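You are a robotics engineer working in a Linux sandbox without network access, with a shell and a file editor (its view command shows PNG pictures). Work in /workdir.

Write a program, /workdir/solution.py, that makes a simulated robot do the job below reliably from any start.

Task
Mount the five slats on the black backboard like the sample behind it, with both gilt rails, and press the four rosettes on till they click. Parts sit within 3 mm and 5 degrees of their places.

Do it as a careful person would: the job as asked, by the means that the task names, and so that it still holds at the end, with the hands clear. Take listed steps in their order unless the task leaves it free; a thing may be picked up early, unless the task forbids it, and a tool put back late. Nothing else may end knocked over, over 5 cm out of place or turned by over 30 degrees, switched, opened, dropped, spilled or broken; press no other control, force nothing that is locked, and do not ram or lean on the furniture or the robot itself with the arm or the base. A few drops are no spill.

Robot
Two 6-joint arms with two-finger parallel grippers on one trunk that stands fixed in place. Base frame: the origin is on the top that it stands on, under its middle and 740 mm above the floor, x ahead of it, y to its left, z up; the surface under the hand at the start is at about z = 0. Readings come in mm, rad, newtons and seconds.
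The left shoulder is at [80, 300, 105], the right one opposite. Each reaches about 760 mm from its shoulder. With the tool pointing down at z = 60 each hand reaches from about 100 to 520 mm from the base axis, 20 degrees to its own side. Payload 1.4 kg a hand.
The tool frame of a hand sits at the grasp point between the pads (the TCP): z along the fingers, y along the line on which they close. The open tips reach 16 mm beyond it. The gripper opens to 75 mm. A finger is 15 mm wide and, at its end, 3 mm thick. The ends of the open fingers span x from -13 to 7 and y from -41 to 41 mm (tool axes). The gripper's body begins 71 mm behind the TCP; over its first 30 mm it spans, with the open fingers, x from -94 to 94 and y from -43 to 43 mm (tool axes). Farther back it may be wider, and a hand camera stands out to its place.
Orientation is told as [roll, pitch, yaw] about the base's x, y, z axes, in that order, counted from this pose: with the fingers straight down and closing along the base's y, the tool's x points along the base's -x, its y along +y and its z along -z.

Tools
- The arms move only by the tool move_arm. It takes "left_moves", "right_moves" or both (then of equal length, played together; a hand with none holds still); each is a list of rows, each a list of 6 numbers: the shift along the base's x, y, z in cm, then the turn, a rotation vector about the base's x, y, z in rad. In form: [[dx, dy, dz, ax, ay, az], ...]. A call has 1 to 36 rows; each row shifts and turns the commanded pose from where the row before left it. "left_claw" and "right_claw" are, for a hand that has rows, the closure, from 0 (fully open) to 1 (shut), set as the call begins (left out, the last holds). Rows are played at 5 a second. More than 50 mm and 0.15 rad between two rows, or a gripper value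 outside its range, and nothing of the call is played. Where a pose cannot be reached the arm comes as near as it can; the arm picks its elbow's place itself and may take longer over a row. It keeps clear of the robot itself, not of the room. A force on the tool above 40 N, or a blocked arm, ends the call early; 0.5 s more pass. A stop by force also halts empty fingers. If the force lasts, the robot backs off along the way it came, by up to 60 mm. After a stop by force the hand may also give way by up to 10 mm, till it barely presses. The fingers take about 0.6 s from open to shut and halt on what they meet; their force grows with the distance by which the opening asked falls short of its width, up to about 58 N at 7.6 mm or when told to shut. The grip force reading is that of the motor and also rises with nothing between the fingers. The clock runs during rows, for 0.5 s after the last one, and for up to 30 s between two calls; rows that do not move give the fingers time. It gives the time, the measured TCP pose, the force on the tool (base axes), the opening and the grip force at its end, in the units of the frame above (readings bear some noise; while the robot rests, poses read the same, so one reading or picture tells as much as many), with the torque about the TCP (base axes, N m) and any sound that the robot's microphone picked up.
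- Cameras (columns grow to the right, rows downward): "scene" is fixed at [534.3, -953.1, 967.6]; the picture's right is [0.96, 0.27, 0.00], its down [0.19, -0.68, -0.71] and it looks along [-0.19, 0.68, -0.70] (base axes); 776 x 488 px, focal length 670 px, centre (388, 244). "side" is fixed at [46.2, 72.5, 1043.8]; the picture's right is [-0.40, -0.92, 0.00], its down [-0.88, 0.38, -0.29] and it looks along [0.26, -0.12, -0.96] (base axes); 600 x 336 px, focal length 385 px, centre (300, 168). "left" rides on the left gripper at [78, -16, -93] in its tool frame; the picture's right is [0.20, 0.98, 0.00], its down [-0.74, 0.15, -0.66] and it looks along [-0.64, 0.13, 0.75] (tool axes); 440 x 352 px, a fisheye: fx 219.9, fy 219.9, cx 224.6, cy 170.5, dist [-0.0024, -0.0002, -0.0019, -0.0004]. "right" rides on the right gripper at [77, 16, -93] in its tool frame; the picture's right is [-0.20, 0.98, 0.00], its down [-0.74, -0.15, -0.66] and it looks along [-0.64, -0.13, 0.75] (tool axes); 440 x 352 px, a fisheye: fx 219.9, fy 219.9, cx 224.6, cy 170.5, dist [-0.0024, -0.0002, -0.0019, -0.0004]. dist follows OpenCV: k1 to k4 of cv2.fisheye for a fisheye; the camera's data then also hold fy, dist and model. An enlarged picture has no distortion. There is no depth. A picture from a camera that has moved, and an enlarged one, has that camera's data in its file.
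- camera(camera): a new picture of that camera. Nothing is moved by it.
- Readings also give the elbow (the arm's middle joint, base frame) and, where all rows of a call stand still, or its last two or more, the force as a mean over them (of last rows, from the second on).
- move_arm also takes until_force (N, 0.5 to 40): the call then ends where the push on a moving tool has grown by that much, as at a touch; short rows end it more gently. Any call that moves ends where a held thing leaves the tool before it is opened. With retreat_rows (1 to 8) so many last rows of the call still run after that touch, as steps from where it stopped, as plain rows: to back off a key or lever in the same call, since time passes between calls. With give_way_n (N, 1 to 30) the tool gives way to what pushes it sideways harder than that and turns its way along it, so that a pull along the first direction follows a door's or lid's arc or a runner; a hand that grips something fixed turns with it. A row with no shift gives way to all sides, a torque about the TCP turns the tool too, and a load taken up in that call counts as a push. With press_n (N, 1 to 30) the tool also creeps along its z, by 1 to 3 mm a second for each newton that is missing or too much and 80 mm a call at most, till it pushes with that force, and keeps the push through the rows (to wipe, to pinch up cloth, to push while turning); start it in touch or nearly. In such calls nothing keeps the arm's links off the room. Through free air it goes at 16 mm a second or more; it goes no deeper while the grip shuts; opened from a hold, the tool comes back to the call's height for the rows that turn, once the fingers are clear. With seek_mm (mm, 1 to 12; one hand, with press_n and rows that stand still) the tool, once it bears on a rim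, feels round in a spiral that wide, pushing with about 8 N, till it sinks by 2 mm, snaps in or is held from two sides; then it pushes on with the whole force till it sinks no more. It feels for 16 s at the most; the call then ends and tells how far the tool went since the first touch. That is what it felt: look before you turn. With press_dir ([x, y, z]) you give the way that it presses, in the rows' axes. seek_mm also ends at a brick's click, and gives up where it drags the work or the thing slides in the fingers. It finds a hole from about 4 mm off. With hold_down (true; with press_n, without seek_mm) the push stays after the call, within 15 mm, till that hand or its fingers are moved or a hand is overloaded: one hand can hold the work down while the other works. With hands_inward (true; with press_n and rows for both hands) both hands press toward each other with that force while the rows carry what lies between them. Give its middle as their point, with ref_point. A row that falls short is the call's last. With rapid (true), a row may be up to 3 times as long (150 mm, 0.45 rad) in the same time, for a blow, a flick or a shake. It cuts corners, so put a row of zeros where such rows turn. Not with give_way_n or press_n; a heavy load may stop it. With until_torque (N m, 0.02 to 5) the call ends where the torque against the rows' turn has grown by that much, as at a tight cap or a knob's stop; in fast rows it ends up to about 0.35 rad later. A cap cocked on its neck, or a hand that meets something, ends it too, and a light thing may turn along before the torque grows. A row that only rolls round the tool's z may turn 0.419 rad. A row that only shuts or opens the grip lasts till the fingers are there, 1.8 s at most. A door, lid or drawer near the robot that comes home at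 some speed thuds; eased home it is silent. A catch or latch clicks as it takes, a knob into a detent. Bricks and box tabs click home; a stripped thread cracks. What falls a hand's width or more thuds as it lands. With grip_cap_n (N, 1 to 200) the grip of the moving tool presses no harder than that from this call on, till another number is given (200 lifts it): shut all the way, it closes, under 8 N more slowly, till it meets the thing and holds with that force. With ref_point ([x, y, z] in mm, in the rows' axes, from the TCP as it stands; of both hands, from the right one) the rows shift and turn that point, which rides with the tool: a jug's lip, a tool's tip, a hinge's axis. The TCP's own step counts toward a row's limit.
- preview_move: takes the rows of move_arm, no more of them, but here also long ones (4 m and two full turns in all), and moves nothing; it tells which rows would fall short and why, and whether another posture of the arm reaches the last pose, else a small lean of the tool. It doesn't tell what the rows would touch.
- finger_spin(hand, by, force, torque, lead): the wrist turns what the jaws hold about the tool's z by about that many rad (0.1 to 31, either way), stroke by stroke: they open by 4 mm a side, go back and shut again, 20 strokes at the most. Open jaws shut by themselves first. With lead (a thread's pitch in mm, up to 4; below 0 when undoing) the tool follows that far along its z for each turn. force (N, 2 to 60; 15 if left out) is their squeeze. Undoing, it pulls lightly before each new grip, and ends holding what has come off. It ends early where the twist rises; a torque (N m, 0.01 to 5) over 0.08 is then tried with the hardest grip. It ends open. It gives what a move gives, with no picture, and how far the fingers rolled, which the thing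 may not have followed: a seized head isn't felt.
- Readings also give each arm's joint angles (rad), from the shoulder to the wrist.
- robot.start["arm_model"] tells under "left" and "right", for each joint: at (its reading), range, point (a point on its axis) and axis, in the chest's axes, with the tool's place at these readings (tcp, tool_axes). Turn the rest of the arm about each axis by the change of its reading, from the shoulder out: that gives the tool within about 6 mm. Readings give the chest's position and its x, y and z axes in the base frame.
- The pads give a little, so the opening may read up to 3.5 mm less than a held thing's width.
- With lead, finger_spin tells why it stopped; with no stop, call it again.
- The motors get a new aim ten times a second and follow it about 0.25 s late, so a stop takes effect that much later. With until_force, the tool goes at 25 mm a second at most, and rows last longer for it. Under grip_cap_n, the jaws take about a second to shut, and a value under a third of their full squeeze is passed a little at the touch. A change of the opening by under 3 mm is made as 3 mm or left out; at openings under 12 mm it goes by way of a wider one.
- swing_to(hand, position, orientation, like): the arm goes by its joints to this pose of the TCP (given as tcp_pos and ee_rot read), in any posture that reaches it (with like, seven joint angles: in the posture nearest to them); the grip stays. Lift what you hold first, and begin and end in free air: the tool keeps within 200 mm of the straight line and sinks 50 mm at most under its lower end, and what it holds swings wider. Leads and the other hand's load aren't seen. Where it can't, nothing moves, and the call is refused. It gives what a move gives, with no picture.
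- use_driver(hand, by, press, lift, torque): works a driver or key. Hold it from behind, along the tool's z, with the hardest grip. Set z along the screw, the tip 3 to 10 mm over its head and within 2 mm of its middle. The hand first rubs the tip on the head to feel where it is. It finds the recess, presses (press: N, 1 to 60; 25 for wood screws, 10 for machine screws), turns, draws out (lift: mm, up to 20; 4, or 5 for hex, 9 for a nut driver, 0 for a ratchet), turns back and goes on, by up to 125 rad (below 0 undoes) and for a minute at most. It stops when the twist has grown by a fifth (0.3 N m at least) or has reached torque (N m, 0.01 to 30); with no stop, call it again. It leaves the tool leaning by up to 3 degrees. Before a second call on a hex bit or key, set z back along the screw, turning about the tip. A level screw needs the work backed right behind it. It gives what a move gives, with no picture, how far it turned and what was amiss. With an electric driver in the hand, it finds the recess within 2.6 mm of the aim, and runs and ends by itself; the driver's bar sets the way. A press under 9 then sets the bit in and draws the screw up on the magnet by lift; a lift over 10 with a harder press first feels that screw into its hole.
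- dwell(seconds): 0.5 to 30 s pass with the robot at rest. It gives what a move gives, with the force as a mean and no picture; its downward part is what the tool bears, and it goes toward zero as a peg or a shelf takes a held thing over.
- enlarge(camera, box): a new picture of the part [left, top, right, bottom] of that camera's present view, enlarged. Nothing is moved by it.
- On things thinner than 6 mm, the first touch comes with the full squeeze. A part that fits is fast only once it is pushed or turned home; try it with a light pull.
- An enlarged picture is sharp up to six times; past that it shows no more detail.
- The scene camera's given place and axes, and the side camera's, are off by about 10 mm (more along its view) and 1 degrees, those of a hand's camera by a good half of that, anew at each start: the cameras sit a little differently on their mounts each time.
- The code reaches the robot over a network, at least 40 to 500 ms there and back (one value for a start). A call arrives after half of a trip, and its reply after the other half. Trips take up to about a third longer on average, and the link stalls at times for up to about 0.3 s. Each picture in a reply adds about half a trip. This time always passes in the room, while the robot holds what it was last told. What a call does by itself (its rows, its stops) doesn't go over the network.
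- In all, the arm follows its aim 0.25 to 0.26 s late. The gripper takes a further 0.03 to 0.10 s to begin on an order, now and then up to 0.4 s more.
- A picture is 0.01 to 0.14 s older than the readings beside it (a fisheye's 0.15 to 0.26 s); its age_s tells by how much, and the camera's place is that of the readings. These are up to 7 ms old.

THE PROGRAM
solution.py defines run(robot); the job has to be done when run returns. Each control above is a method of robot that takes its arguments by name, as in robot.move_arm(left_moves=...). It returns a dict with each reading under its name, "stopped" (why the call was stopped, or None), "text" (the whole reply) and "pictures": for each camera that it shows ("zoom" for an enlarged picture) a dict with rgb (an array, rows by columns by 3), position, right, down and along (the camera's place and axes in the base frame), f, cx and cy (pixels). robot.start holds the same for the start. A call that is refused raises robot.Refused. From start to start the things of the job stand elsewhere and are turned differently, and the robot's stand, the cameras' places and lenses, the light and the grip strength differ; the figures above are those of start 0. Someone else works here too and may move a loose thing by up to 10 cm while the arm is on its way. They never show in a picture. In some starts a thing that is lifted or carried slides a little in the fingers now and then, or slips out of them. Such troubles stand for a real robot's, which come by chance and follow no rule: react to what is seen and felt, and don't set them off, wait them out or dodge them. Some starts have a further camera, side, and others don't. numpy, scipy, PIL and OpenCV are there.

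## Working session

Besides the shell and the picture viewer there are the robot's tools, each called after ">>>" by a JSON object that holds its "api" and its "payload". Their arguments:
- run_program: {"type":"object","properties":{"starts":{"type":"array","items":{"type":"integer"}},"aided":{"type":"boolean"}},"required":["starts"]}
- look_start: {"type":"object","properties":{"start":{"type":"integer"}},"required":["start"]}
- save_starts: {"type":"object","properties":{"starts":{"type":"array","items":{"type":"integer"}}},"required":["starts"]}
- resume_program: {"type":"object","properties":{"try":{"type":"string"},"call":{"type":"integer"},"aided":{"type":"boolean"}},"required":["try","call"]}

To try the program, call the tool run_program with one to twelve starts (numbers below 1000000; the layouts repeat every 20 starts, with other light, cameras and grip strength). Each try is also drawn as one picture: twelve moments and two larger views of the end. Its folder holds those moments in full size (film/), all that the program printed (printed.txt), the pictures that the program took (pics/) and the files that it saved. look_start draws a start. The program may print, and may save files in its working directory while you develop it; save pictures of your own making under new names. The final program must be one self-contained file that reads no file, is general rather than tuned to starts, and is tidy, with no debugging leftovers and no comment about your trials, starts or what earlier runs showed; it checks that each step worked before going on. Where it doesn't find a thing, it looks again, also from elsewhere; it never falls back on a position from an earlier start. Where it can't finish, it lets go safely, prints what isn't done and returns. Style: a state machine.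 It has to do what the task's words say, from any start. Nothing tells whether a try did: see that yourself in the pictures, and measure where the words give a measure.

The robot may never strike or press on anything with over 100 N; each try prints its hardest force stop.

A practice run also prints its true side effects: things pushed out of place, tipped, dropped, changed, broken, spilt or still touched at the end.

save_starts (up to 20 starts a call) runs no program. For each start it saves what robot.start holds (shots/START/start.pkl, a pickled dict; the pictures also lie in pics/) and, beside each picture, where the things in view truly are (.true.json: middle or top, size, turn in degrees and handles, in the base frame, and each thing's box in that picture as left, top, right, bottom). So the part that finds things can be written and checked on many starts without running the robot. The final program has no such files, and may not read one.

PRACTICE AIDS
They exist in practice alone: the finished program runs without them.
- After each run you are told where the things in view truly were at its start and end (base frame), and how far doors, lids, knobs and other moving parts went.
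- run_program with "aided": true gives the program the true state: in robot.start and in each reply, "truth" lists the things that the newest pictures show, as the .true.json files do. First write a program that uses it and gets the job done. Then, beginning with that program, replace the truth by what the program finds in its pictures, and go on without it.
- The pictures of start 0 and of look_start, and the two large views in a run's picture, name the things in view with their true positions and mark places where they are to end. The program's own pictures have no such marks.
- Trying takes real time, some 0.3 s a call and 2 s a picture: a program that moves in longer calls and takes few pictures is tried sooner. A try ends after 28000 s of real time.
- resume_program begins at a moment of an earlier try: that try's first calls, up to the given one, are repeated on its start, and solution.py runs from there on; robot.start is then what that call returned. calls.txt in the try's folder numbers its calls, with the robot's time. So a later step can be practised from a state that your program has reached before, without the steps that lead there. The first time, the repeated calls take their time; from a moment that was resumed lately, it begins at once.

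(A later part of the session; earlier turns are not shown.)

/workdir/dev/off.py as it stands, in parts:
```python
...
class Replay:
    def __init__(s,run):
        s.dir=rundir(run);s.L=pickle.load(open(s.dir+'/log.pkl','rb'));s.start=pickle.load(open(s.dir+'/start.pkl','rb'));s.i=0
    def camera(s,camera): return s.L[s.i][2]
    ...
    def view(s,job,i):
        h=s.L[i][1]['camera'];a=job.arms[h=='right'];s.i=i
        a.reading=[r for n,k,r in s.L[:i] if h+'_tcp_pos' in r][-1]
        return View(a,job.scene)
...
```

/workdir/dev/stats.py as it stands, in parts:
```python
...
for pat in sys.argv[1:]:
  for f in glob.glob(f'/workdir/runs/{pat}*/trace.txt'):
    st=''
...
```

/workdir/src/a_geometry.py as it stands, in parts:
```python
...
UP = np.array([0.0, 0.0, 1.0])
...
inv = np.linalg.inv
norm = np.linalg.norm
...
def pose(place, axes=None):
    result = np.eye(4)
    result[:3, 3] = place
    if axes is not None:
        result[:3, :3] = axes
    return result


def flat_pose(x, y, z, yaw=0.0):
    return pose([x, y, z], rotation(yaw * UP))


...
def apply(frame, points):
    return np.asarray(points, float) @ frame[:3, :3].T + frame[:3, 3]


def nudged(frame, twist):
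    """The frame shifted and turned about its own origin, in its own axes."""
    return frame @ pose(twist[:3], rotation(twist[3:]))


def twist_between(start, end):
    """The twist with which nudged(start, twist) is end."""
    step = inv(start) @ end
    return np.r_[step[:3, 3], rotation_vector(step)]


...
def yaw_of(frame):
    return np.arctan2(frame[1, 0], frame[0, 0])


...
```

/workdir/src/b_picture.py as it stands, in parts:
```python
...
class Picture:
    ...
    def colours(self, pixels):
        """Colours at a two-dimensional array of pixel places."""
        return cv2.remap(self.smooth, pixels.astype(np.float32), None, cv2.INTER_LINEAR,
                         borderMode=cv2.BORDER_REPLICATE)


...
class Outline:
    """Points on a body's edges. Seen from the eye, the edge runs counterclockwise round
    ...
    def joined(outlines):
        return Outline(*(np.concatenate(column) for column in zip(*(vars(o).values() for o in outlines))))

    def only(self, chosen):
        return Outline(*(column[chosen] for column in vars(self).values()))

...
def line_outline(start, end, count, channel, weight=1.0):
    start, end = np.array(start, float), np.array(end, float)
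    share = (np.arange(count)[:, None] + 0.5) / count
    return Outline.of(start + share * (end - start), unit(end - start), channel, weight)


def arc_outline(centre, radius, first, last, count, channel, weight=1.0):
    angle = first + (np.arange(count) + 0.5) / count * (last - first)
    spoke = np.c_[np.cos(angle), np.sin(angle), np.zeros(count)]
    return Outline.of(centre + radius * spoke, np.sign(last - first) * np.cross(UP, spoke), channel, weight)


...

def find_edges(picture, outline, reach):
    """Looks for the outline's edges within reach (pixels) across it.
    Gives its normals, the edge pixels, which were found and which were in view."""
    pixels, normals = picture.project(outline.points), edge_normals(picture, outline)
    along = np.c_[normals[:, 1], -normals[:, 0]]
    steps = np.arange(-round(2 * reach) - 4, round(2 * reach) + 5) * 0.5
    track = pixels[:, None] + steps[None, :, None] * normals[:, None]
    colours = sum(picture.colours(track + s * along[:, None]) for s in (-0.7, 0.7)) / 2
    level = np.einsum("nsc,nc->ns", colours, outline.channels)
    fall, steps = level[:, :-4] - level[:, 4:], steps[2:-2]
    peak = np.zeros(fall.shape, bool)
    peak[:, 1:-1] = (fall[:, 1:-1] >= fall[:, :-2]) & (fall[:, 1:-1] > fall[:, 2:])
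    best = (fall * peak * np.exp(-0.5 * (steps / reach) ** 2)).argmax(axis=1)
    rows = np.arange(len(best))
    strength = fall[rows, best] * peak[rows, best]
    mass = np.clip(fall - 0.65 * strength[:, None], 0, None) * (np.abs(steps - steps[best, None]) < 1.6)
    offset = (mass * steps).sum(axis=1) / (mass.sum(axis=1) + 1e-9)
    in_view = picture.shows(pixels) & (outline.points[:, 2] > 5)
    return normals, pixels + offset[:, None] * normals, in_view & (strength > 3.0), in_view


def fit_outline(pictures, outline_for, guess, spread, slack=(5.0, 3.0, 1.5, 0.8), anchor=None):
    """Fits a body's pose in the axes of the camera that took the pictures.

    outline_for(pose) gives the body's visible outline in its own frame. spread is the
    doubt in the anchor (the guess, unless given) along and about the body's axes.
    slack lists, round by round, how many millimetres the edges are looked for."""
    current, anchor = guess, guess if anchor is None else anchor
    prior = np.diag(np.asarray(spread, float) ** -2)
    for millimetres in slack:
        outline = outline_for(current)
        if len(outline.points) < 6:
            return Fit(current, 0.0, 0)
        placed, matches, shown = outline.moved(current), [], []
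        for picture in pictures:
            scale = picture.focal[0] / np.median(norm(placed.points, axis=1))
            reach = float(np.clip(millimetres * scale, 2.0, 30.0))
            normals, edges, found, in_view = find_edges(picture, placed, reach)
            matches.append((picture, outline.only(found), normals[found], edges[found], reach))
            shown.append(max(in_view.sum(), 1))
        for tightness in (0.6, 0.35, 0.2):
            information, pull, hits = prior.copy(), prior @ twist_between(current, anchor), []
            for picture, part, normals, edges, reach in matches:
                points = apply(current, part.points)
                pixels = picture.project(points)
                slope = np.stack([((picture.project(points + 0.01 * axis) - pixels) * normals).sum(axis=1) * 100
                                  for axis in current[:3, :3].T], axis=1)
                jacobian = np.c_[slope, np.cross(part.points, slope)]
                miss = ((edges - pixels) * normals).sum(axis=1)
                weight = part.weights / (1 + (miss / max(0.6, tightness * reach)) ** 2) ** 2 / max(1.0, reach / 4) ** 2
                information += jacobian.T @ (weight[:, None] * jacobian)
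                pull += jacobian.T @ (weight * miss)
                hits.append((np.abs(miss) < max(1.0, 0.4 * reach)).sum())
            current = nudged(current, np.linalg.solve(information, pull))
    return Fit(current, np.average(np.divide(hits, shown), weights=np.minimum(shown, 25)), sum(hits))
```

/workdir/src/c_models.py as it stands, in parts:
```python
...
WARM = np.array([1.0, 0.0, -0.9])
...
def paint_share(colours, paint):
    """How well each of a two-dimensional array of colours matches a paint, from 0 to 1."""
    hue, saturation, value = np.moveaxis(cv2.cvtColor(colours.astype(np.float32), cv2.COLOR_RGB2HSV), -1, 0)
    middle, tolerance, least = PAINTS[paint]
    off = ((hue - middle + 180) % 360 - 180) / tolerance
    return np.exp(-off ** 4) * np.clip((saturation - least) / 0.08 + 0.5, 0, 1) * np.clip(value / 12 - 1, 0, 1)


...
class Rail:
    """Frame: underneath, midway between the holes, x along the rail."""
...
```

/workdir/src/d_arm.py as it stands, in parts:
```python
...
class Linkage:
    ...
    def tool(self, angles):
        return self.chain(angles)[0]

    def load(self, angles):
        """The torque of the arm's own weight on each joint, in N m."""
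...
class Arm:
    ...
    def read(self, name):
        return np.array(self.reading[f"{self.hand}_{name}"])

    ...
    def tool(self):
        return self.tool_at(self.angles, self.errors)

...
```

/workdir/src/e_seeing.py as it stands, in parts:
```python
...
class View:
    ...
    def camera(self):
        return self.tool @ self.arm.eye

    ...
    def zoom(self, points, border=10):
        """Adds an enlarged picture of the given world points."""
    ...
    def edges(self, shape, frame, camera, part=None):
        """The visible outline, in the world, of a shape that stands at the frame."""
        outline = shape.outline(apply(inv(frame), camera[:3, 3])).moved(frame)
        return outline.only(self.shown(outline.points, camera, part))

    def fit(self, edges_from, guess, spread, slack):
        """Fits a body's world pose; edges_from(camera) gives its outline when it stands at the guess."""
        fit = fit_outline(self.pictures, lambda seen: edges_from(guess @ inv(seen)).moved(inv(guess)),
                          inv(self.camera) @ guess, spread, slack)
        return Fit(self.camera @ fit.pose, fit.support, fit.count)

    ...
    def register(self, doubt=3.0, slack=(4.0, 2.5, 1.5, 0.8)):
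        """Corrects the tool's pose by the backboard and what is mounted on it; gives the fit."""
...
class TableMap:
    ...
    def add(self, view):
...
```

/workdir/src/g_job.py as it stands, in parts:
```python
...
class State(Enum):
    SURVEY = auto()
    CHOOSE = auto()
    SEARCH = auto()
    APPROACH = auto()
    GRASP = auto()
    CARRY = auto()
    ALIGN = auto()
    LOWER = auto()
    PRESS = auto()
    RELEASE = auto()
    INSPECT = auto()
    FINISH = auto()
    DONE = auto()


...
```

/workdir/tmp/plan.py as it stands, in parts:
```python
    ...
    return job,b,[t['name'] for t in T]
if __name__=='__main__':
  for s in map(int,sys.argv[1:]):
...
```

View /workdir/tmp/a.png

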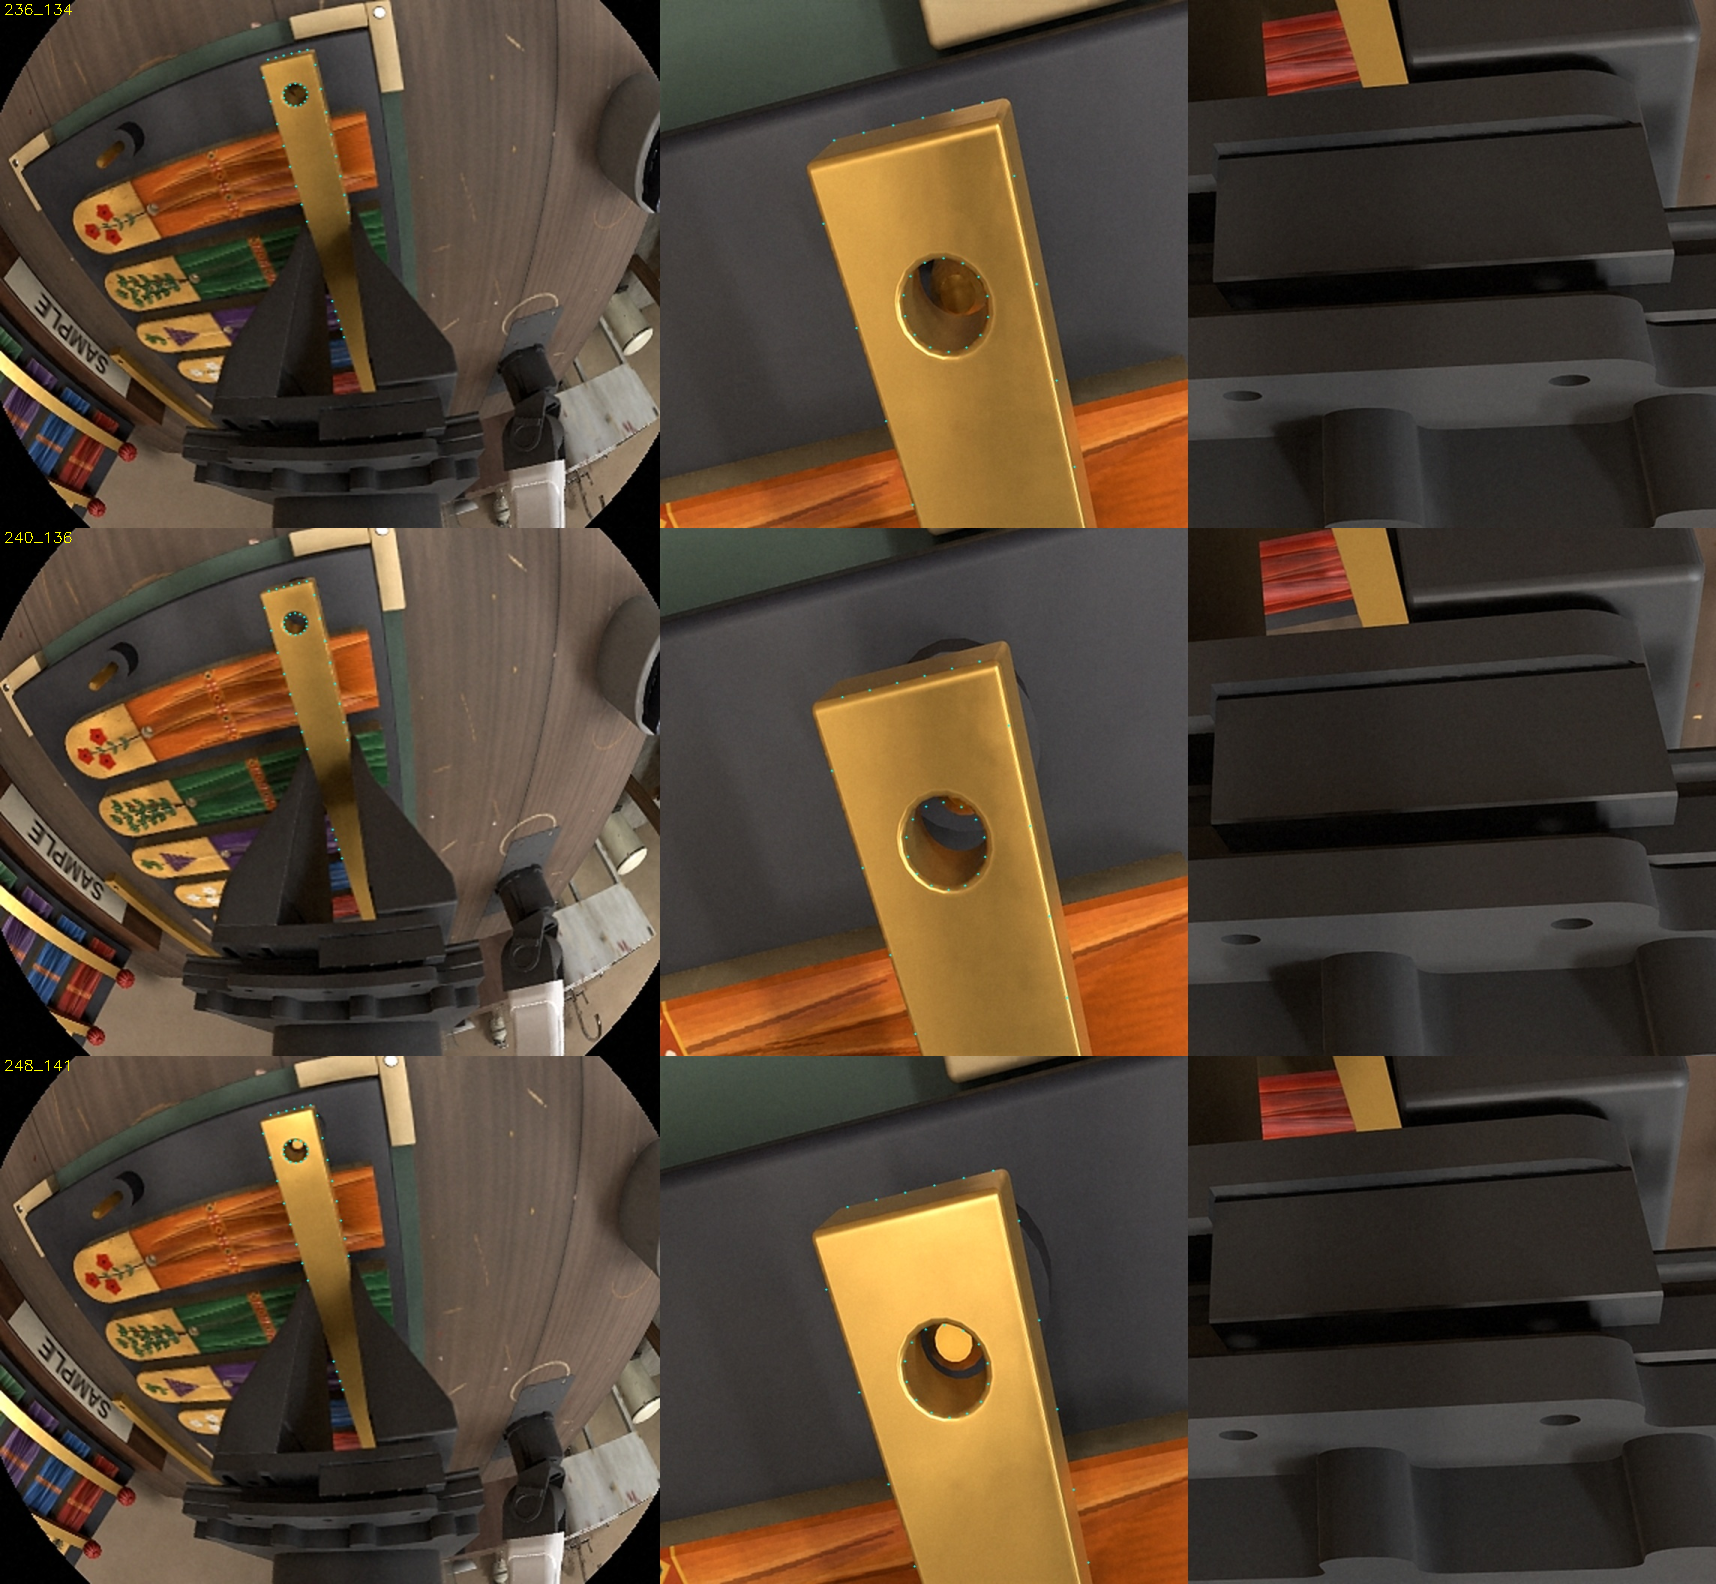

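```bash
cd /workdir && ls runs | tr '\n' ' '; cat > tmp/railset.py <<'E'
# collects rail views from the logs into one light pickle
exec(open('/workdir/dev/off.py').read())
import re
out=[]
for d in sorted(glob.glob('/workdir/runs/01[89]_*')):
    run=d.split('/')[-1].replace('_start','_');R=Replay(run);R.dir=d;R.L=pickle.load(open(d+'/log.pkl','rb'));R.start=pickle.load(open(d+'/start.pkl','rb'))
    state=None;hold=0
    for l in open(d+'/trace.txt'):
        m=re.match(r'\[(\d+) \d+s\] (.*)',l)
        if not m: continue
        i=int(m[1]);s=m[2].strip();w=s.split()[0]
        if w.isupper():
            state=w
            if w=='APPROACH': hold+=1
        if s.startswith('measure gilt rail') and 'None' not in s and state!='INSPECT':
            v=np.array([float(x) for x in re.findall(r'\[(.*?)\]',s)[0].split()])
            found=pose(v[:3],Rotation.from_euler('xyz',v[3:],degrees=True).as_matrix())
            out.append(dict(run=run,dir=d,i=i-2,state=state,hold=hold,found=found))
pickle.dump(out,open('/workdir/tmp/railset.pkl','wb'))
print(len(out),Counter(o['state'] for o in out))
E
python tmp/railset.py; nproc; free -g | head -2
```

```text
002_start10 003_start10 004_start10 005_start4 006_start17 007_start17 008_start17 009_start17 010_start17 011_start17 012_start17 013_start17 014_start17 015_start17 016_start17 017_start17 018_start1 018_start3 019_start11 019_start13 019_start15 019_start2 019_start7 019_start8 154 Counter({'ALIGN': 67, 'GRASP': 31, 'APPROACH': 21, 'RELEASE': 18, 'LOWER': 17})
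2
               total        used        free      shared  buff/cache   available
Mem:               3           0           2           0           1           3
```

```bash
cd /workdir && cat > tmp/railset2.py <<'E'
exec(open('/workdir/dev/off.py').read())
S=pickle.load(open('/workdir/tmp/railset.pkl','rb'));out={}
for d in sorted({o['dir'] for o in S}):
    L=pickle.load(open(d+'/log.pkl','rb'));keep={}
    for o in S:
        if o['dir']==d:
            i=o['i'];assert L[i][0]=='camera',(d,i,L[i][0])
            h=L[i][1]['camera']
            j=max(k for k in range(i) if h+'_tcp_pos' in L[k][2])
            keep[j]=(L[j][0],L[j][1],{k:v for k,v in L[j][2].items() if k!='pictures'})
            for k in (i,i+1,i+2): keep[k]=L[k]
    out[d]=[keep.get(k,('x',{},{})) for k in range(len(L))]
pickle.dump(out,open('/workdir/tmp/raillogs.pkl','wb'))
E
python tmp/railset2.py; ls -la tmp/raillogs.pkl
cat > tmp/railbench.py <<'E'
exec(open('/workdir/dev/off.py').read())
S=pickle.load(open('/workdir/tmp/railset.pkl','rb'));LOGS=pickle.load(open('/workdir/tmp/raillogs.pkl','rb'))
def views(pred=lambda o:True):
    for o in S:
        if not pred(o): continue
        R=Replay.__new__(Replay);R.dir=o['dir'];R.L=LOGS[o['dir']];R.start=pickle.load(open(R.dir+'/start.pkl','rb'));R.i=0
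        job=R.job(o['i']);rails=[p for p in job.scene.parts if isinstance(p.shape,Rail) and p.seat is None]
        part=rails[0] if o['state'] not in('APPROACH','GRASP') else min(rails,key=lambda p:norm(p.pose[:2,3]-o['found'][:2,3]))
        if o['state'] not in('APPROACH','GRASP'):
            for p in rails:
                if abs(p.pose[2,3]-32)<8: part=p
        arm=job.arms[R.L[o['i']][1]['camera']=='right']
        if o['state'] in('ALIGN','LOWER'): arm.held=part
        v=R.view(job,o['i'])
        if arm.held: arm.grip=inv(v.tool)@o['found']
        if o['state'] in('RELEASE',): part.pose=o['found'];v.register()
        v.zoom(np.zeros((1,3)));v.zoom(np.zeros((1,3)))
        yield o,job,part,v
E
cat > tmp/r1.py <<'E'
exec(open('/workdir/tmp/railbench.py').read())
ims=[];seen=set()
for o,job,part,v in views(lambda o:o['state'] in('APPROACH','LOWER')):
    k=(o['run'],o['state'])
    if k in seen: continue
    seen.add(k)
    p=v.pictures[0];a=p.rgb[:,110:330].astype('u1');g=np.repeat((paint_share(p.rgb,'gold')*255).astype('u1')[:,110:330,None],3,2)
    ims.append(np.hstack([a,g]))
rows=[np.hstack(ims[i:i+4]) for i in range(0,16,4)]
cv2.imwrite('tmp/a.png',np.vstack(rows)[...,::-1])
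E
python tmp/r1.py
```

```text
-rw-r--r-- 1 agent agent 251240644 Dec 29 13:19 tmp/raillogs.pkl
```

View /workdir/tmp/a.png

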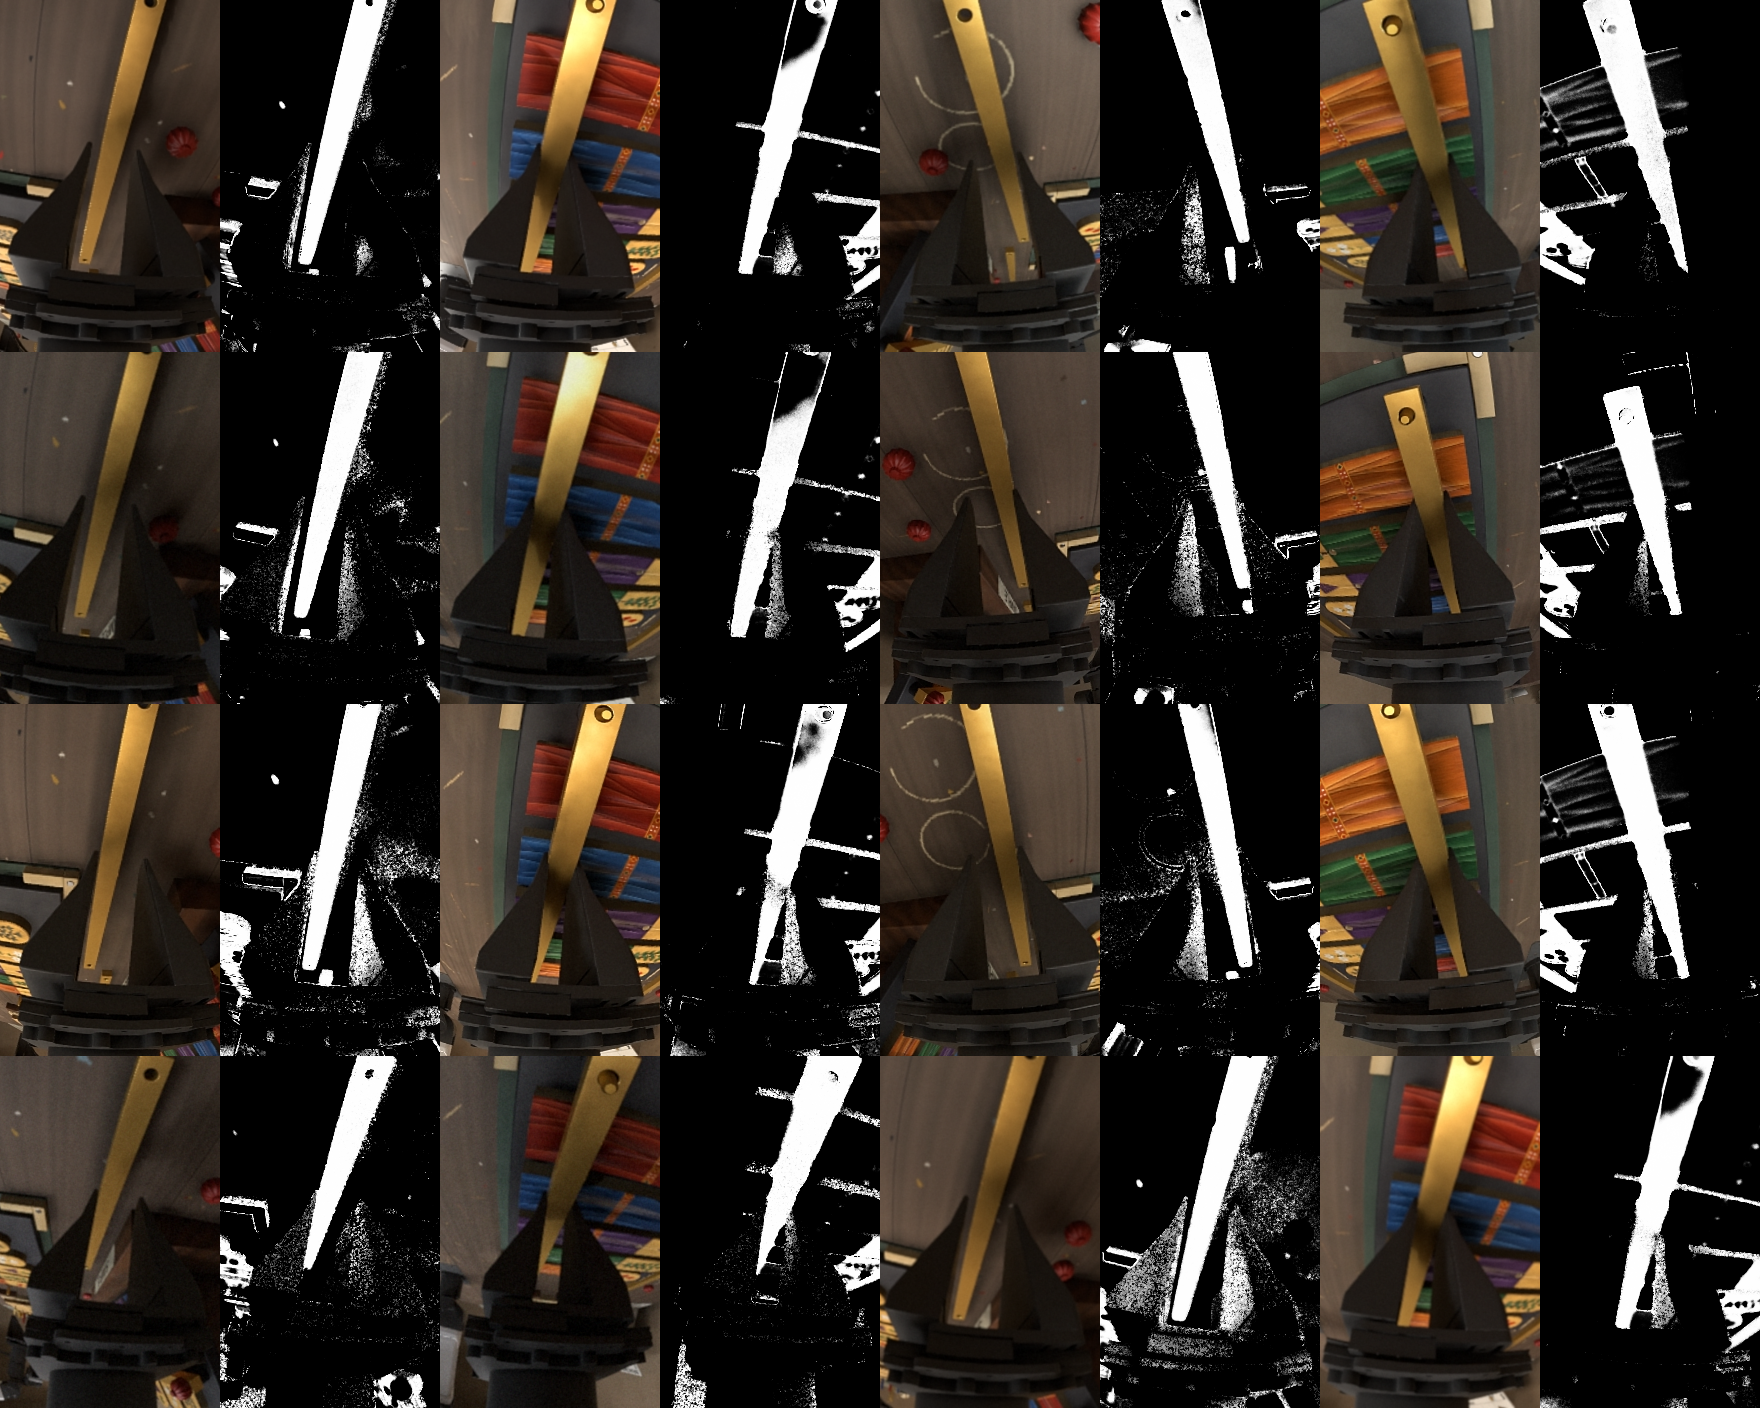

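```bash
cd /workdir && cat > tmp/r2.py <<'E'
exec(open('/workdir/tmp/railbench.py').read())
import sys
V=list(views(lambda o:o['state'] in('RELEASE','LOWER','ALIGN')))
CFG=dict(gilt=0,hole=1.0,hr=3.65,n=40,w=16.0,floor=0,sat=25,bev=0.0,warm=0.15)
def gilt(c):
    r,g,b=np.moveaxis(c,-1,0)
    return np.clip(np.min([g-1.3*b,2*(g-0.55*r),2*(r-0.9*g)],axis=0),0,CFG['sat'])
src=open('src/b_picture.py').read()
fe=src[src.index('def find_edges'):src.index('def fit_outline')]
fe=fe.replace('''    level = np.einsum("nsc,nc->ns", colours, outline.channels)''','''    level = np.einsum("nsc,nc->ns", colours, outline.channels)
    isg=np.abs(outline.channels[:,1]-1e-3)<1e-6
    level[isg]=level[isg]*CFG['warm']+gilt(colours[isg])''')
exec(fe)
fo=src[src.index('def fit_outline'):]
fo=fo.replace("matches.append((picture, outline.only(found), normals[found], edges[found], reach))","matches.append((picture, outline.only(found), normals[found], edges[found], reach, max(1.0,CFG['floor']*scale)))").replace("edges, reach in matches","edges, reach, grain in matches").replace("max(0.6, tightness * reach)) ** 2) ** 2 / max(1.0, reach / 4) ** 2","max(0.6*grain, tightness * reach)) ** 2) ** 2 / max(grain, reach / 4) ** 2")
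exec(fo)
def outline(self, eye):
    top = self.height * UP;G=WARM+[0,1e-3*CFG['gilt'],0]
    corners = np.array([[-1, -1, 0], [1, -1, 0], [1, 1, 0], [-1, 1, 0]]) * [self.length / 2, CFG['w'] / 2, 0]
    outlines = [arc_outline(hole + top, CFG['hr'], 2 * np.pi, 0, 14, WARM,CFG['hole']) for hole in self.holes]
    for start, end in zip(corners, np.roll(corners, -1, axis=0)):
        count = CFG['n'] if norm(end - start) > 20 else 6
        level = CFG['bev']*UP if np.cross(end - start, UP) @ (eye - start) > 0 else top-CFG['bev']*UP
        outlines.append(line_outline(start + level, end + level, count, G, 0.5))
    return Outline.joined(outlines)
Rail.outline=outline
def bench(spread=np.array([4,2,4,0.02,0.06,0.05]),verbose=False):
    rel=[];holds={};sup=[]
    for o,job,part,v in V:
        g=o['found']
        if o['state']=='RELEASE':
            if abs(g[2,3]-32)>6: continue
            g=flat_pose(np.sign(g[0,3])*47.5,0,32,np.sign(yaw_of(g))*np.pi/2)
        f=v.fit(lambda c:v.edges(part.shape,g,c,part),g,spread,[4.5,3,2,1.2,.7]);sup.append(f.support)
        if o['state']=='RELEASE':
            near=np.argmin(norm(apply(g,Rail.holes)-v.camera[:3,3],axis=1));m=(apply(inv(g)@f.pose,Rail.holes)-Rail.holes)[[near,1-near]].ravel()*np.array([-1 if near==0 else 1,1,1]*2)
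            rel.append(m)
            if verbose: print(o['run'],o['i'],m,round(f.support,2))
        else: holds.setdefault((o['run'],o['hold']),[]).append(apply(inv(v.tool)@f.pose,Rail.holes)[np.argsort(-apply(inv(v.tool)@f.pose,Rail.holes)[:,0]*-1)].ravel())
    rel=np.array(rel);dev=np.vstack([np.array(h)-np.median(h,axis=0) for h in holds.values()])
    if verbose:
        for k,h in holds.items(): print(k,len(h),np.median(h,axis=0),np.std(h,axis=0))
    print({k:v for k,v in CFG.items()},'\n  rel mean',rel.mean(0),'sd',rel.std(0),'\n  hold sd',dev.std(0),'sup',np.percentile(sup,[0,10,50]))
if __name__=='__main__':
    bench()
    CFG.update(gilt=1);bench()
    CFG.update(hole=0.1);bench()
    CFG.update(n=80,floor=0.2);bench()
    CFG.update(hole=0.001);bench(verbose=True)
E
time python tmp/r2.py
```

```text
{'gilt': 0, 'hole': 1.0, 'hr': 3.65, 'n': 40, 'w': 16.0, 'floor': 0, 'sat': 25, 'bev': 0.0, 'warm': 0.15} 
  rel mean [-0.35 -0.32 -0.59 -0.27 -0.05 -0.52] sd [0.51 1.02 3.85 0.49 0.91 3.02] 
  hold sd [0.61 0.96 4.18 0.42 0.55 2.  ] sup [0.47 0.62 0.71]
{'gilt': 1, 'hole': 1.0, 'hr': 3.65, 'n': 40, 'w': 16.0, 'floor': 0, 'sat': 25, 'bev': 0.0, 'warm': 0.15} 
  rel mean [-0.22 -0.22  1.04 -0.15 -0.53 -1.49] sd [0.46 0.88 3.59 0.45 0.75 2.54] 
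  hold sd [0.61 0.93 3.6  0.2  0.36 1.83] sup [0.47 0.54 0.77]
{'gilt': 1, 'hole': 0.1, 'hr': 3.65, 'n': 40, 'w': 16.0, 'floor': 0, 'sat': 25, 'bev': 0.0, 'warm': 0.15} 
  rel mean [-0.38 -0.34 -0.86 -0.36 -0.3  -0.25] sd [0.41 0.85 2.17 0.38 0.6  1.4 ] 
  hold sd [0.62 0.86 3.91 0.21 0.28 1.48] sup [0.37 0.57 0.74]
{'gilt': 1, 'hole': 0.1, 'hr': 3.65, 'n': 80, 'w': 16.0, 'floor': 0.2, 'sat': 25, 'bev': 0.0, 'warm': 0.15} 
  rel mean [-0.35 -0.33 -0.82 -0.34 -0.4  -0.69] sd [0.39 0.84 2.12 0.37 0.71 1.39] 
  hold sd [0.68 0.87 4.   0.2  0.25 1.41] sup [0.46 0.57 0.74]
018_1 188 [-0.06 -0.75 -0.33 -0.05 -0.87 -2.32] 0.87
018_1 225 [ 0.01 -0.37 -0.26  0.01  0.18 -0.23] 0.64
018_3 246 [0.47 0.96 0.09 0.47 0.31 0.27] 0.88
018_3 291 [-0.2  -0.92 -0.34 -0.18 -1.56 -3.56] 0.53
019_11 199 [-0.17  0.02 -0.85 -0.17 -0.41 -1.24] 0.81
019_11 228 [-0.08 -0.55  0.88 -0.07 -0.26 -1.94] 0.71
019_13 271 [-0.5   0.   -1.13 -0.5  -0.24 -0.36] 0.84
019_13 308 [-0.09  0.45  0.8  -0.07  0.48 -2.6 ] 0.75
019_13 351 [-0.01 -0.66 -0.19 -0.01 -0.65 -0.59] 0.52
019_15 248 [-0.01  0.24 -1.39 -0.01 -0.46 -1.23] 0.82
019_15 277 [-0.52 -0.39 -0.38 -0.52 -0.85 -0.04] 0.64
019_2 220 [-0.11  0.89 -0.27 -0.11  0.25 -0.77] 0.88
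019_2 253 [-0.24 -2.91 -8.62 -0.04 -0.63  2.03] 0.5
019_7 198 [-0.02 -0.42 -1.25 -0.02 -2.29 -1.45] 0.79
019_7 235 [-0.   -0.25 -1.11  0.    0.17  0.74] 0.49
019_8 208 [-0.13 -0.45  0.71 -0.12 -0.82 -0.7 ] 0.85
019_8 282 [-0.27 -0.52 -0.88 -0.26  0.46 -0.44] 0.51
('018_1', 6) 3 [-210.23    1.59   21.5    85.72   -0.1    16.36] [0.06 0.08 1.17 0.03 0.03 0.47]
('018_1', 7) 4 [-203.37   -0.48   54.28   88.26   -0.17    3.45] [0.14 0.16 0.76 0.03 0.09 0.24]
('018_3', 10) 7 [-206.24   -0.06   54.78   85.29    0.07    2.3 ] [0.82 1.16 4.31 0.36 0.55 2.3 ]
('018_3', 11) 6 [-192.8     3.13   93.06   84.22   -0.74  -11.05] [0.36 0.54 1.36 0.86 0.06 1.58]
('019_11', 7) 3 [-207.74    1.28   25.27   88.22    0.02   20.07] [0.02 0.03 0.35 0.02 0.06 0.04]
('019_11', 8) 3 [-210.83   -0.24   20.93   85.16   -0.68   20.22] [0.08 0.2  1.22 0.07 0.04 0.23]
('019_13', 9) 11 [-239.2    -1.25   17.51   56.79    0.5    13.97] [0.33 1.82 8.8  0.27 0.13 1.85]
('019_13', 10) 5 [-208.65    0.38    9.83   86.55    0.08   27.3 ] [0.31 0.3  3.02 0.53 0.18 2.3 ]
('019_13', 11) 7 [-204.31   -0.65   55.76   87.32    1.01    3.31] [0.65 0.78 3.01 0.4  0.22 1.43]
('019_15', 9) 5 [-210.2     3.15   24.27   85.7    -0.53   17.46] [0.22 0.8  3.52 0.11 0.1  0.77]
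('019_15', 10) 3 [-190.86    0.6   100.34   80.94    0.33  -17.24] [1.68 1.01 3.02 0.31 0.05 0.2 ]
('019_2', 8) 5 [-209.83    0.16   26.83   85.79   -0.71   12.89] [0.08 0.22 1.12 0.12 0.04 1.22]
('019_2', 9) 2 [-204.94    0.93   57.57   86.79    1.63    7.76] [0.29 0.41 1.82 0.55 1.11 3.12]
('019_7', 7) 3 [-192.33    1.35   93.14   84.74    0.25  -11.02] [0.55 0.25 0.68 0.09 0.04 0.64]
('019_7', 8) 5 [-204.05    0.14   57.72   86.97   -0.47    3.11] [0.44 0.4  1.66 0.07 0.07 0.34]
('019_8', 8) 3 [-209.55   -0.32   22.53   86.42    0.82   17.52] [0.05 0.02 0.48 0.06 0.04 0.56]
('019_8', 9) 2 [-202.81   -0.21   55.85   88.26   -0.02    2.05] [0.   0.03 0.02 0.02 0.02 0.14]
('019_8', 10) 7 [-191.63   -0.44   91.72   85.72   -0.16  -10.3 ] [0.98 0.59 3.14 0.21 0.07 1.35]
{'gilt': 1, 'hole': 0.001, 'hr': 3.65, 'n': 80, 'w': 16.0, 'floor': 0.2, 'sat': 25, 'bev': 0.0, 'warm': 0.15} 
  rel mean [-0.11 -0.33 -0.85 -0.1  -0.42 -0.85] sd [0.21 0.83 2.06 0.21 0.72 1.28] 
  hold sd [0.63 0.89 4.   0.37 0.26 1.49] sup [0.46 0.55 0.74]
real	0m22.079s
user	0m19.610s
sys	0m2.319s
```

```bash
cd /workdir && cat > tmp/slides.py <<'E'
import re,glob,sys,numpy as np
np.set_printoptions(precision=1,suppress=True,linewidth=200)
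for d in sorted(sum([glob.glob(f'/workdir/runs/{p}*') for p in sys.argv[1:]],[])):
    state=None;first=False;n=0
    for l in open(d+'/trace.txt'):
        m=re.match(r'\[(\d+) \d+s\] (.*)',l)
        if not m: continue
        i=int(m[1]);s=m[2].strip();w=s.split()[0]
        if w.isupper():
            state=w
            if w=='CARRY': first=True
        if s.startswith('measure') and state in('ALIGN','LOWER') and 'rail' not in s:
            if 'None' in s: print(d[-10:],i,state,s[:40]);continue
            v=np.array([float(x) for x in re.findall(r'\[(.*?)\]',s)[1].split()]);n+=1
            if np.abs(v[:3]).max()>2.0 or np.abs(v[3:5]).max()>(2.5 if 'slat' in s else 5): print(d[-10:],i,state,'first' if first else '',s.split('[')[0][8:],v,s[s.index('sup'):])
            first=False
    print(d[-10:],n)
E
python tmp/slides.py 018 019
```

```text
018_start1 40
018_start3 33
19_start11 329 ALIGN  rosette  [ -3.    0.1   1.2  -0.3   0.4 -10.7] sup [68, 72, 77]
19_start11 33
19_start13 40
19_start15 381 ALIGN  rosette  [ 1.   2.9 -0.7 -0.7 -1.6 -2.8] sup [66, 66, 65, 67, 66, 66]
19_start15 48
019_start2 90
019_start7 357 ALIGN first rosette  [-1.8  3.1  1.5 -1.2 -2.5  2.7] sup [64, 67, 66, 79, 68, 71]
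019_start7 36
019_start8 33
```

```bash
cd /workdir && cat > tmp/r3.py <<'E'
__name__='x'
exec(open('/workdir/tmp/r2.py').read())
rng=np.random.default_rng(0)
med={}
for o,job,part,v in V:
    if o['state']!='RELEASE': med.setdefault((o['run'],o['hold']),[]).append(inv(v.tool)@o['found'])
for k,h in med.items():
    med[k]=nudged(h[0],np.median([twist_between(h[0],x) for x in h],axis=0))
def bench2(spread,verbose=False):
    rel=[];holds={};sup=[];rng=np.random.default_rng(0)
    for o,job,part,v in V:
        g=o['found']
        if o['state']=='RELEASE':
            if abs(g[2,3]-32)>6: continue
            g=flat_pose(np.sign(g[0,3])*47.5,0,32,np.sign(yaw_of(g))*np.pi/2)
        else: g=v.tool@med[o['run'],o['hold']]
        g0=nudged(g,rng.normal(size=6)*[1.5,1,0,0,0,0.005])
        f=v.fit(lambda c:v.edges(part.shape,g0,c,part),g0,spread,[4.5,3,2,1.2,.7]);sup.append(f.support)
        if o['state']=='RELEASE':
            near=np.argmin(norm(apply(g,Rail.holes)-v.camera[:3,3],axis=1));m=(apply(inv(g)@f.pose,Rail.holes)-Rail.holes)[[near,1-near]].ravel()*np.array([-1 if near==0 else 1,1,1]*2)
            rel.append(m)
            if verbose: print(o['run'],o['i'],m,round(f.support,2))
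        else: holds.setdefault((o['run'],o['hold']),[]).append(apply(inv(v.tool)@f.pose,Rail.holes)[np.argsort(apply(inv(v.tool)@f.pose,Rail.holes)[:,0])].ravel())
    rel=np.array(rel);dev=np.vstack([np.array(h)-np.median(h,axis=0) for h in holds.values()])
    if verbose:
        for k,h in holds.items(): print(k,len(h),np.median(h,axis=0),np.std(h,axis=0))
    print({k:v for k,v in CFG.items()},'\n  rel mean',rel.mean(0),'sd',rel.std(0),'\n  hold sd',dev.std(0),'sup',np.percentile(sup,[0,10,50]))
T=np.array([4,2,0.3,0.002,0.002,0.05])
bench2(T)
CFG.update(n=80,floor=0.2);bench2(T)
CFG.update(gilt=1);bench2(T)
CFG.update(hole=0.3);bench2(T,True)
CFG.update(hr=3.9);bench2(T)
CFG.update(warm=0.4);bench2(T)
E
time python tmp/r3.py
```

```text
{'gilt': 0, 'hole': 1.0, 'hr': 3.65, 'n': 40, 'w': 16.0, 'floor': 0, 'sat': 25, 'bev': 0.0, 'warm': 0.15} 
  rel mean [-0.19 -0.11 -0.03 -0.19  0.05 -0.02] sd [0.88 0.56 0.04 0.88 0.57 0.11] 
  hold sd [0.85 0.81 0.12 0.85 0.21 0.12] sup [0.35 0.57 0.69]
{'gilt': 0, 'hole': 1.0, 'hr': 3.65, 'n': 80, 'w': 16.0, 'floor': 0.2, 'sat': 25, 'bev': 0.0, 'warm': 0.15} 
  rel mean [-0.2  -0.1  -0.08 -0.19  0.01 -0.03] sd [0.86 0.51 0.08 0.86 0.61 0.11] 
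  hold sd [0.87 0.48 0.11 0.87 0.19 0.1 ] sup [0.47 0.56 0.67]
{'gilt': 1, 'hole': 1.0, 'hr': 3.65, 'n': 80, 'w': 16.0, 'floor': 0.2, 'sat': 25, 'bev': 0.0, 'warm': 0.15} 
  rel mean [-0.11 -0.32 -0.02 -0.1  -0.2   0.01] sd [0.88 0.93 0.08 0.88 0.62 0.09] 
  hold sd [0.66 0.57 0.1  0.66 0.18 0.11] sup [0.34 0.56 0.72]
018_1 188 [-0.17 -0.69 -0.04 -0.17 -0.39 -0.  ] 0.84
018_1 225 [ 0.03 -0.33 -0.07  0.03  0.26  0.  ] 0.64
018_3 246 [ 0.47  0.96 -0.01  0.47  0.29  0.08] 0.89
018_3 291 [-2.35 -0.87 -0.09 -2.35 -0.6  -0.  ] 0.47
019_11 199 [-0.3   0.15 -0.07 -0.3  -0.15  0.17] 0.89
019_11 228 [-0.14 -0.61  0.15 -0.14 -0.03  0.01] 0.7
019_13 271 [-0.42  0.07 -0.05 -0.42  0.01  0.01] 0.86
019_13 308 [-0.21  0.41  0.05 -0.21  0.75 -0.01] 0.77
019_13 351 [ 1.84 -0.63 -0.04  1.84 -0.52  0.02] 0.53
019_15 248 [-0.06  0.45 -0.13 -0.06 -0.18 -0.  ] 0.76
019_15 277 [-0.61 -0.33 -0.07 -0.61 -0.83 -0.1 ] 0.65
019_2 220 [-0.18  0.9  -0.07 -0.18  0.37 -0.01] 0.89
019_2 253 [-0.08 -0.64 -0.06 -0.08 -1.06  0.  ] 0.42
019_7 198 [-0.44 -0.17 -0.18 -0.44 -1.81 -0.  ] 0.73
019_7 235 [-0.81 -0.09 -0.08 -0.81 -0.05  0.  ] 0.56
019_8 208 [-0.19 -0.53  0.09 -0.19 -0.62  0.01] 0.79
019_8 282 [ 1.51 -3.33  0.    1.54  0.86 -0.  ] 0.43
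('018_1', 6) 3 [-210.24    1.49   21.43   85.71   -0.1    16.43] [2.34 0.27 0.04 2.33 0.08 0.04]
('018_1', 7) 4 [-203.     -0.96   55.83   88.31   -0.13    3.33] [0.02 0.32 0.   0.03 0.12 0.05]
('018_3', 10) 7 [-207.24    1.73   50.09   85.23   -0.84    4.57] [0.11 1.12 0.1  0.14 0.51 0.1 ]
('018_3', 11) 6 [-193.25    2.92   92.09   84.17   -0.75  -11.07] [0.08 0.39 0.03 0.11 0.07 0.07]
('019_11', 7) 3 [-207.78    0.95   23.86   88.2     0.05   20.16] [0.03 0.02 0.   0.03 0.04 0.02]
('019_11', 8) 3 [-210.82    0.1    19.11   85.17   -0.87   21.9 ] [0.09 0.06 0.01 0.09 0.06 0.02]
('019_13', 9) 11 [-239.27   -0.4    16.77   56.73    0.05   16.15] [0.02 0.77 0.05 0.02 0.03 0.05]
('019_13', 10) 5 [-208.27   -0.51    4.31   86.18    1.38   34.56] [2.21 0.84 0.24 2.21 0.29 0.22]
('019_13', 11) 7 [-204.15   -0.84   55.42   87.25    0.99    3.43] [0.17 0.19 0.03 0.17 0.06 0.06]
('019_15', 9) 5 [-210.25    2.61   23.41   85.68   -0.43   17.69] [0.01 0.46 0.01 0.01 0.06 0.05]
('019_15', 10) 3 [-189.98   -0.03  102.22   80.99    0.29  -16.83] [0.76 0.05 0.36 0.73 0.09 0.44]
('019_2', 8) 5 [-209.68    0.17   28.17   85.84   -0.49   11.31] [1.37 0.22 0.08 1.37 0.1  0.08]
('019_2', 9) 2 [-204.62    1.35   59.29   86.14    0.33    3.84] [0.   0.11 0.   0.   0.01 0.02]
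('019_7', 7) 3 [-192.64    1.     91.96   84.67    0.19  -11.44] [0.03 0.16 0.01 0.04 0.08 0.06]
('019_7', 8) 5 [-203.77   -0.15   58.63   86.96   -0.4     3.01] [0.03 0.2  0.01 0.04 0.07 0.03]
('019_8', 8) 3 [-209.64   -0.66   20.24   86.35    0.93   17.9 ] [0.08 0.16 0.01 0.08 0.07 0.05]
('019_8', 9) 2 [-203.01   -0.24   56.08   88.07   -0.07    2.32] [0.27 0.01 0.05 0.28 0.01 0.01]
('019_8', 10) 7 [-192.04    0.08   92.25   85.69   -0.16  -10.16] [0.27 0.34 0.1  0.3  0.1  0.08]
{'gilt': 1, 'hole': 0.3, 'hr': 3.65, 'n': 80, 'w': 16.0, 'floor': 0.2, 'sat': 25, 'bev': 0.0, 'warm': 0.15} 
  rel mean [-0.13 -0.31 -0.04 -0.12 -0.22  0.01] sd [0.87 0.92 0.08 0.87 0.65 0.05] 
  hold sd [0.87 0.54 0.12 0.87 0.18 0.12] sup [0.42 0.56 0.72]
{'gilt': 1, 'hole': 0.3, 'hr': 3.9, 'n': 80, 'w': 16.0, 'floor': 0.2, 'sat': 25, 'bev': 0.0, 'warm': 0.15} 
  rel mean [-0.18 -0.31 -0.04 -0.17 -0.22  0.01] sd [0.92 0.92 0.07 0.93 0.66 0.06] 
  hold sd [0.58 0.54 0.1  0.58 0.2  0.1 ] sup [0.43 0.55 0.7 ]
{'gilt': 1, 'hole': 0.3, 'hr': 3.9, 'n': 80, 'w': 16.0, 'floor': 0.2, 'sat': 25, 'bev': 0.0, 'warm': 0.4} 
  rel mean [-0.19 -0.31 -0.06 -0.19 -0.17  0.  ] sd [0.9  0.92 0.08 0.9  0.64 0.07] 
  hold sd [0.59 0.59 0.1  0.59 0.2  0.1 ] sup [0.44 0.57 0.73]
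real	0m25.405s
user	0m22.499s
sys	0m2.676s
```

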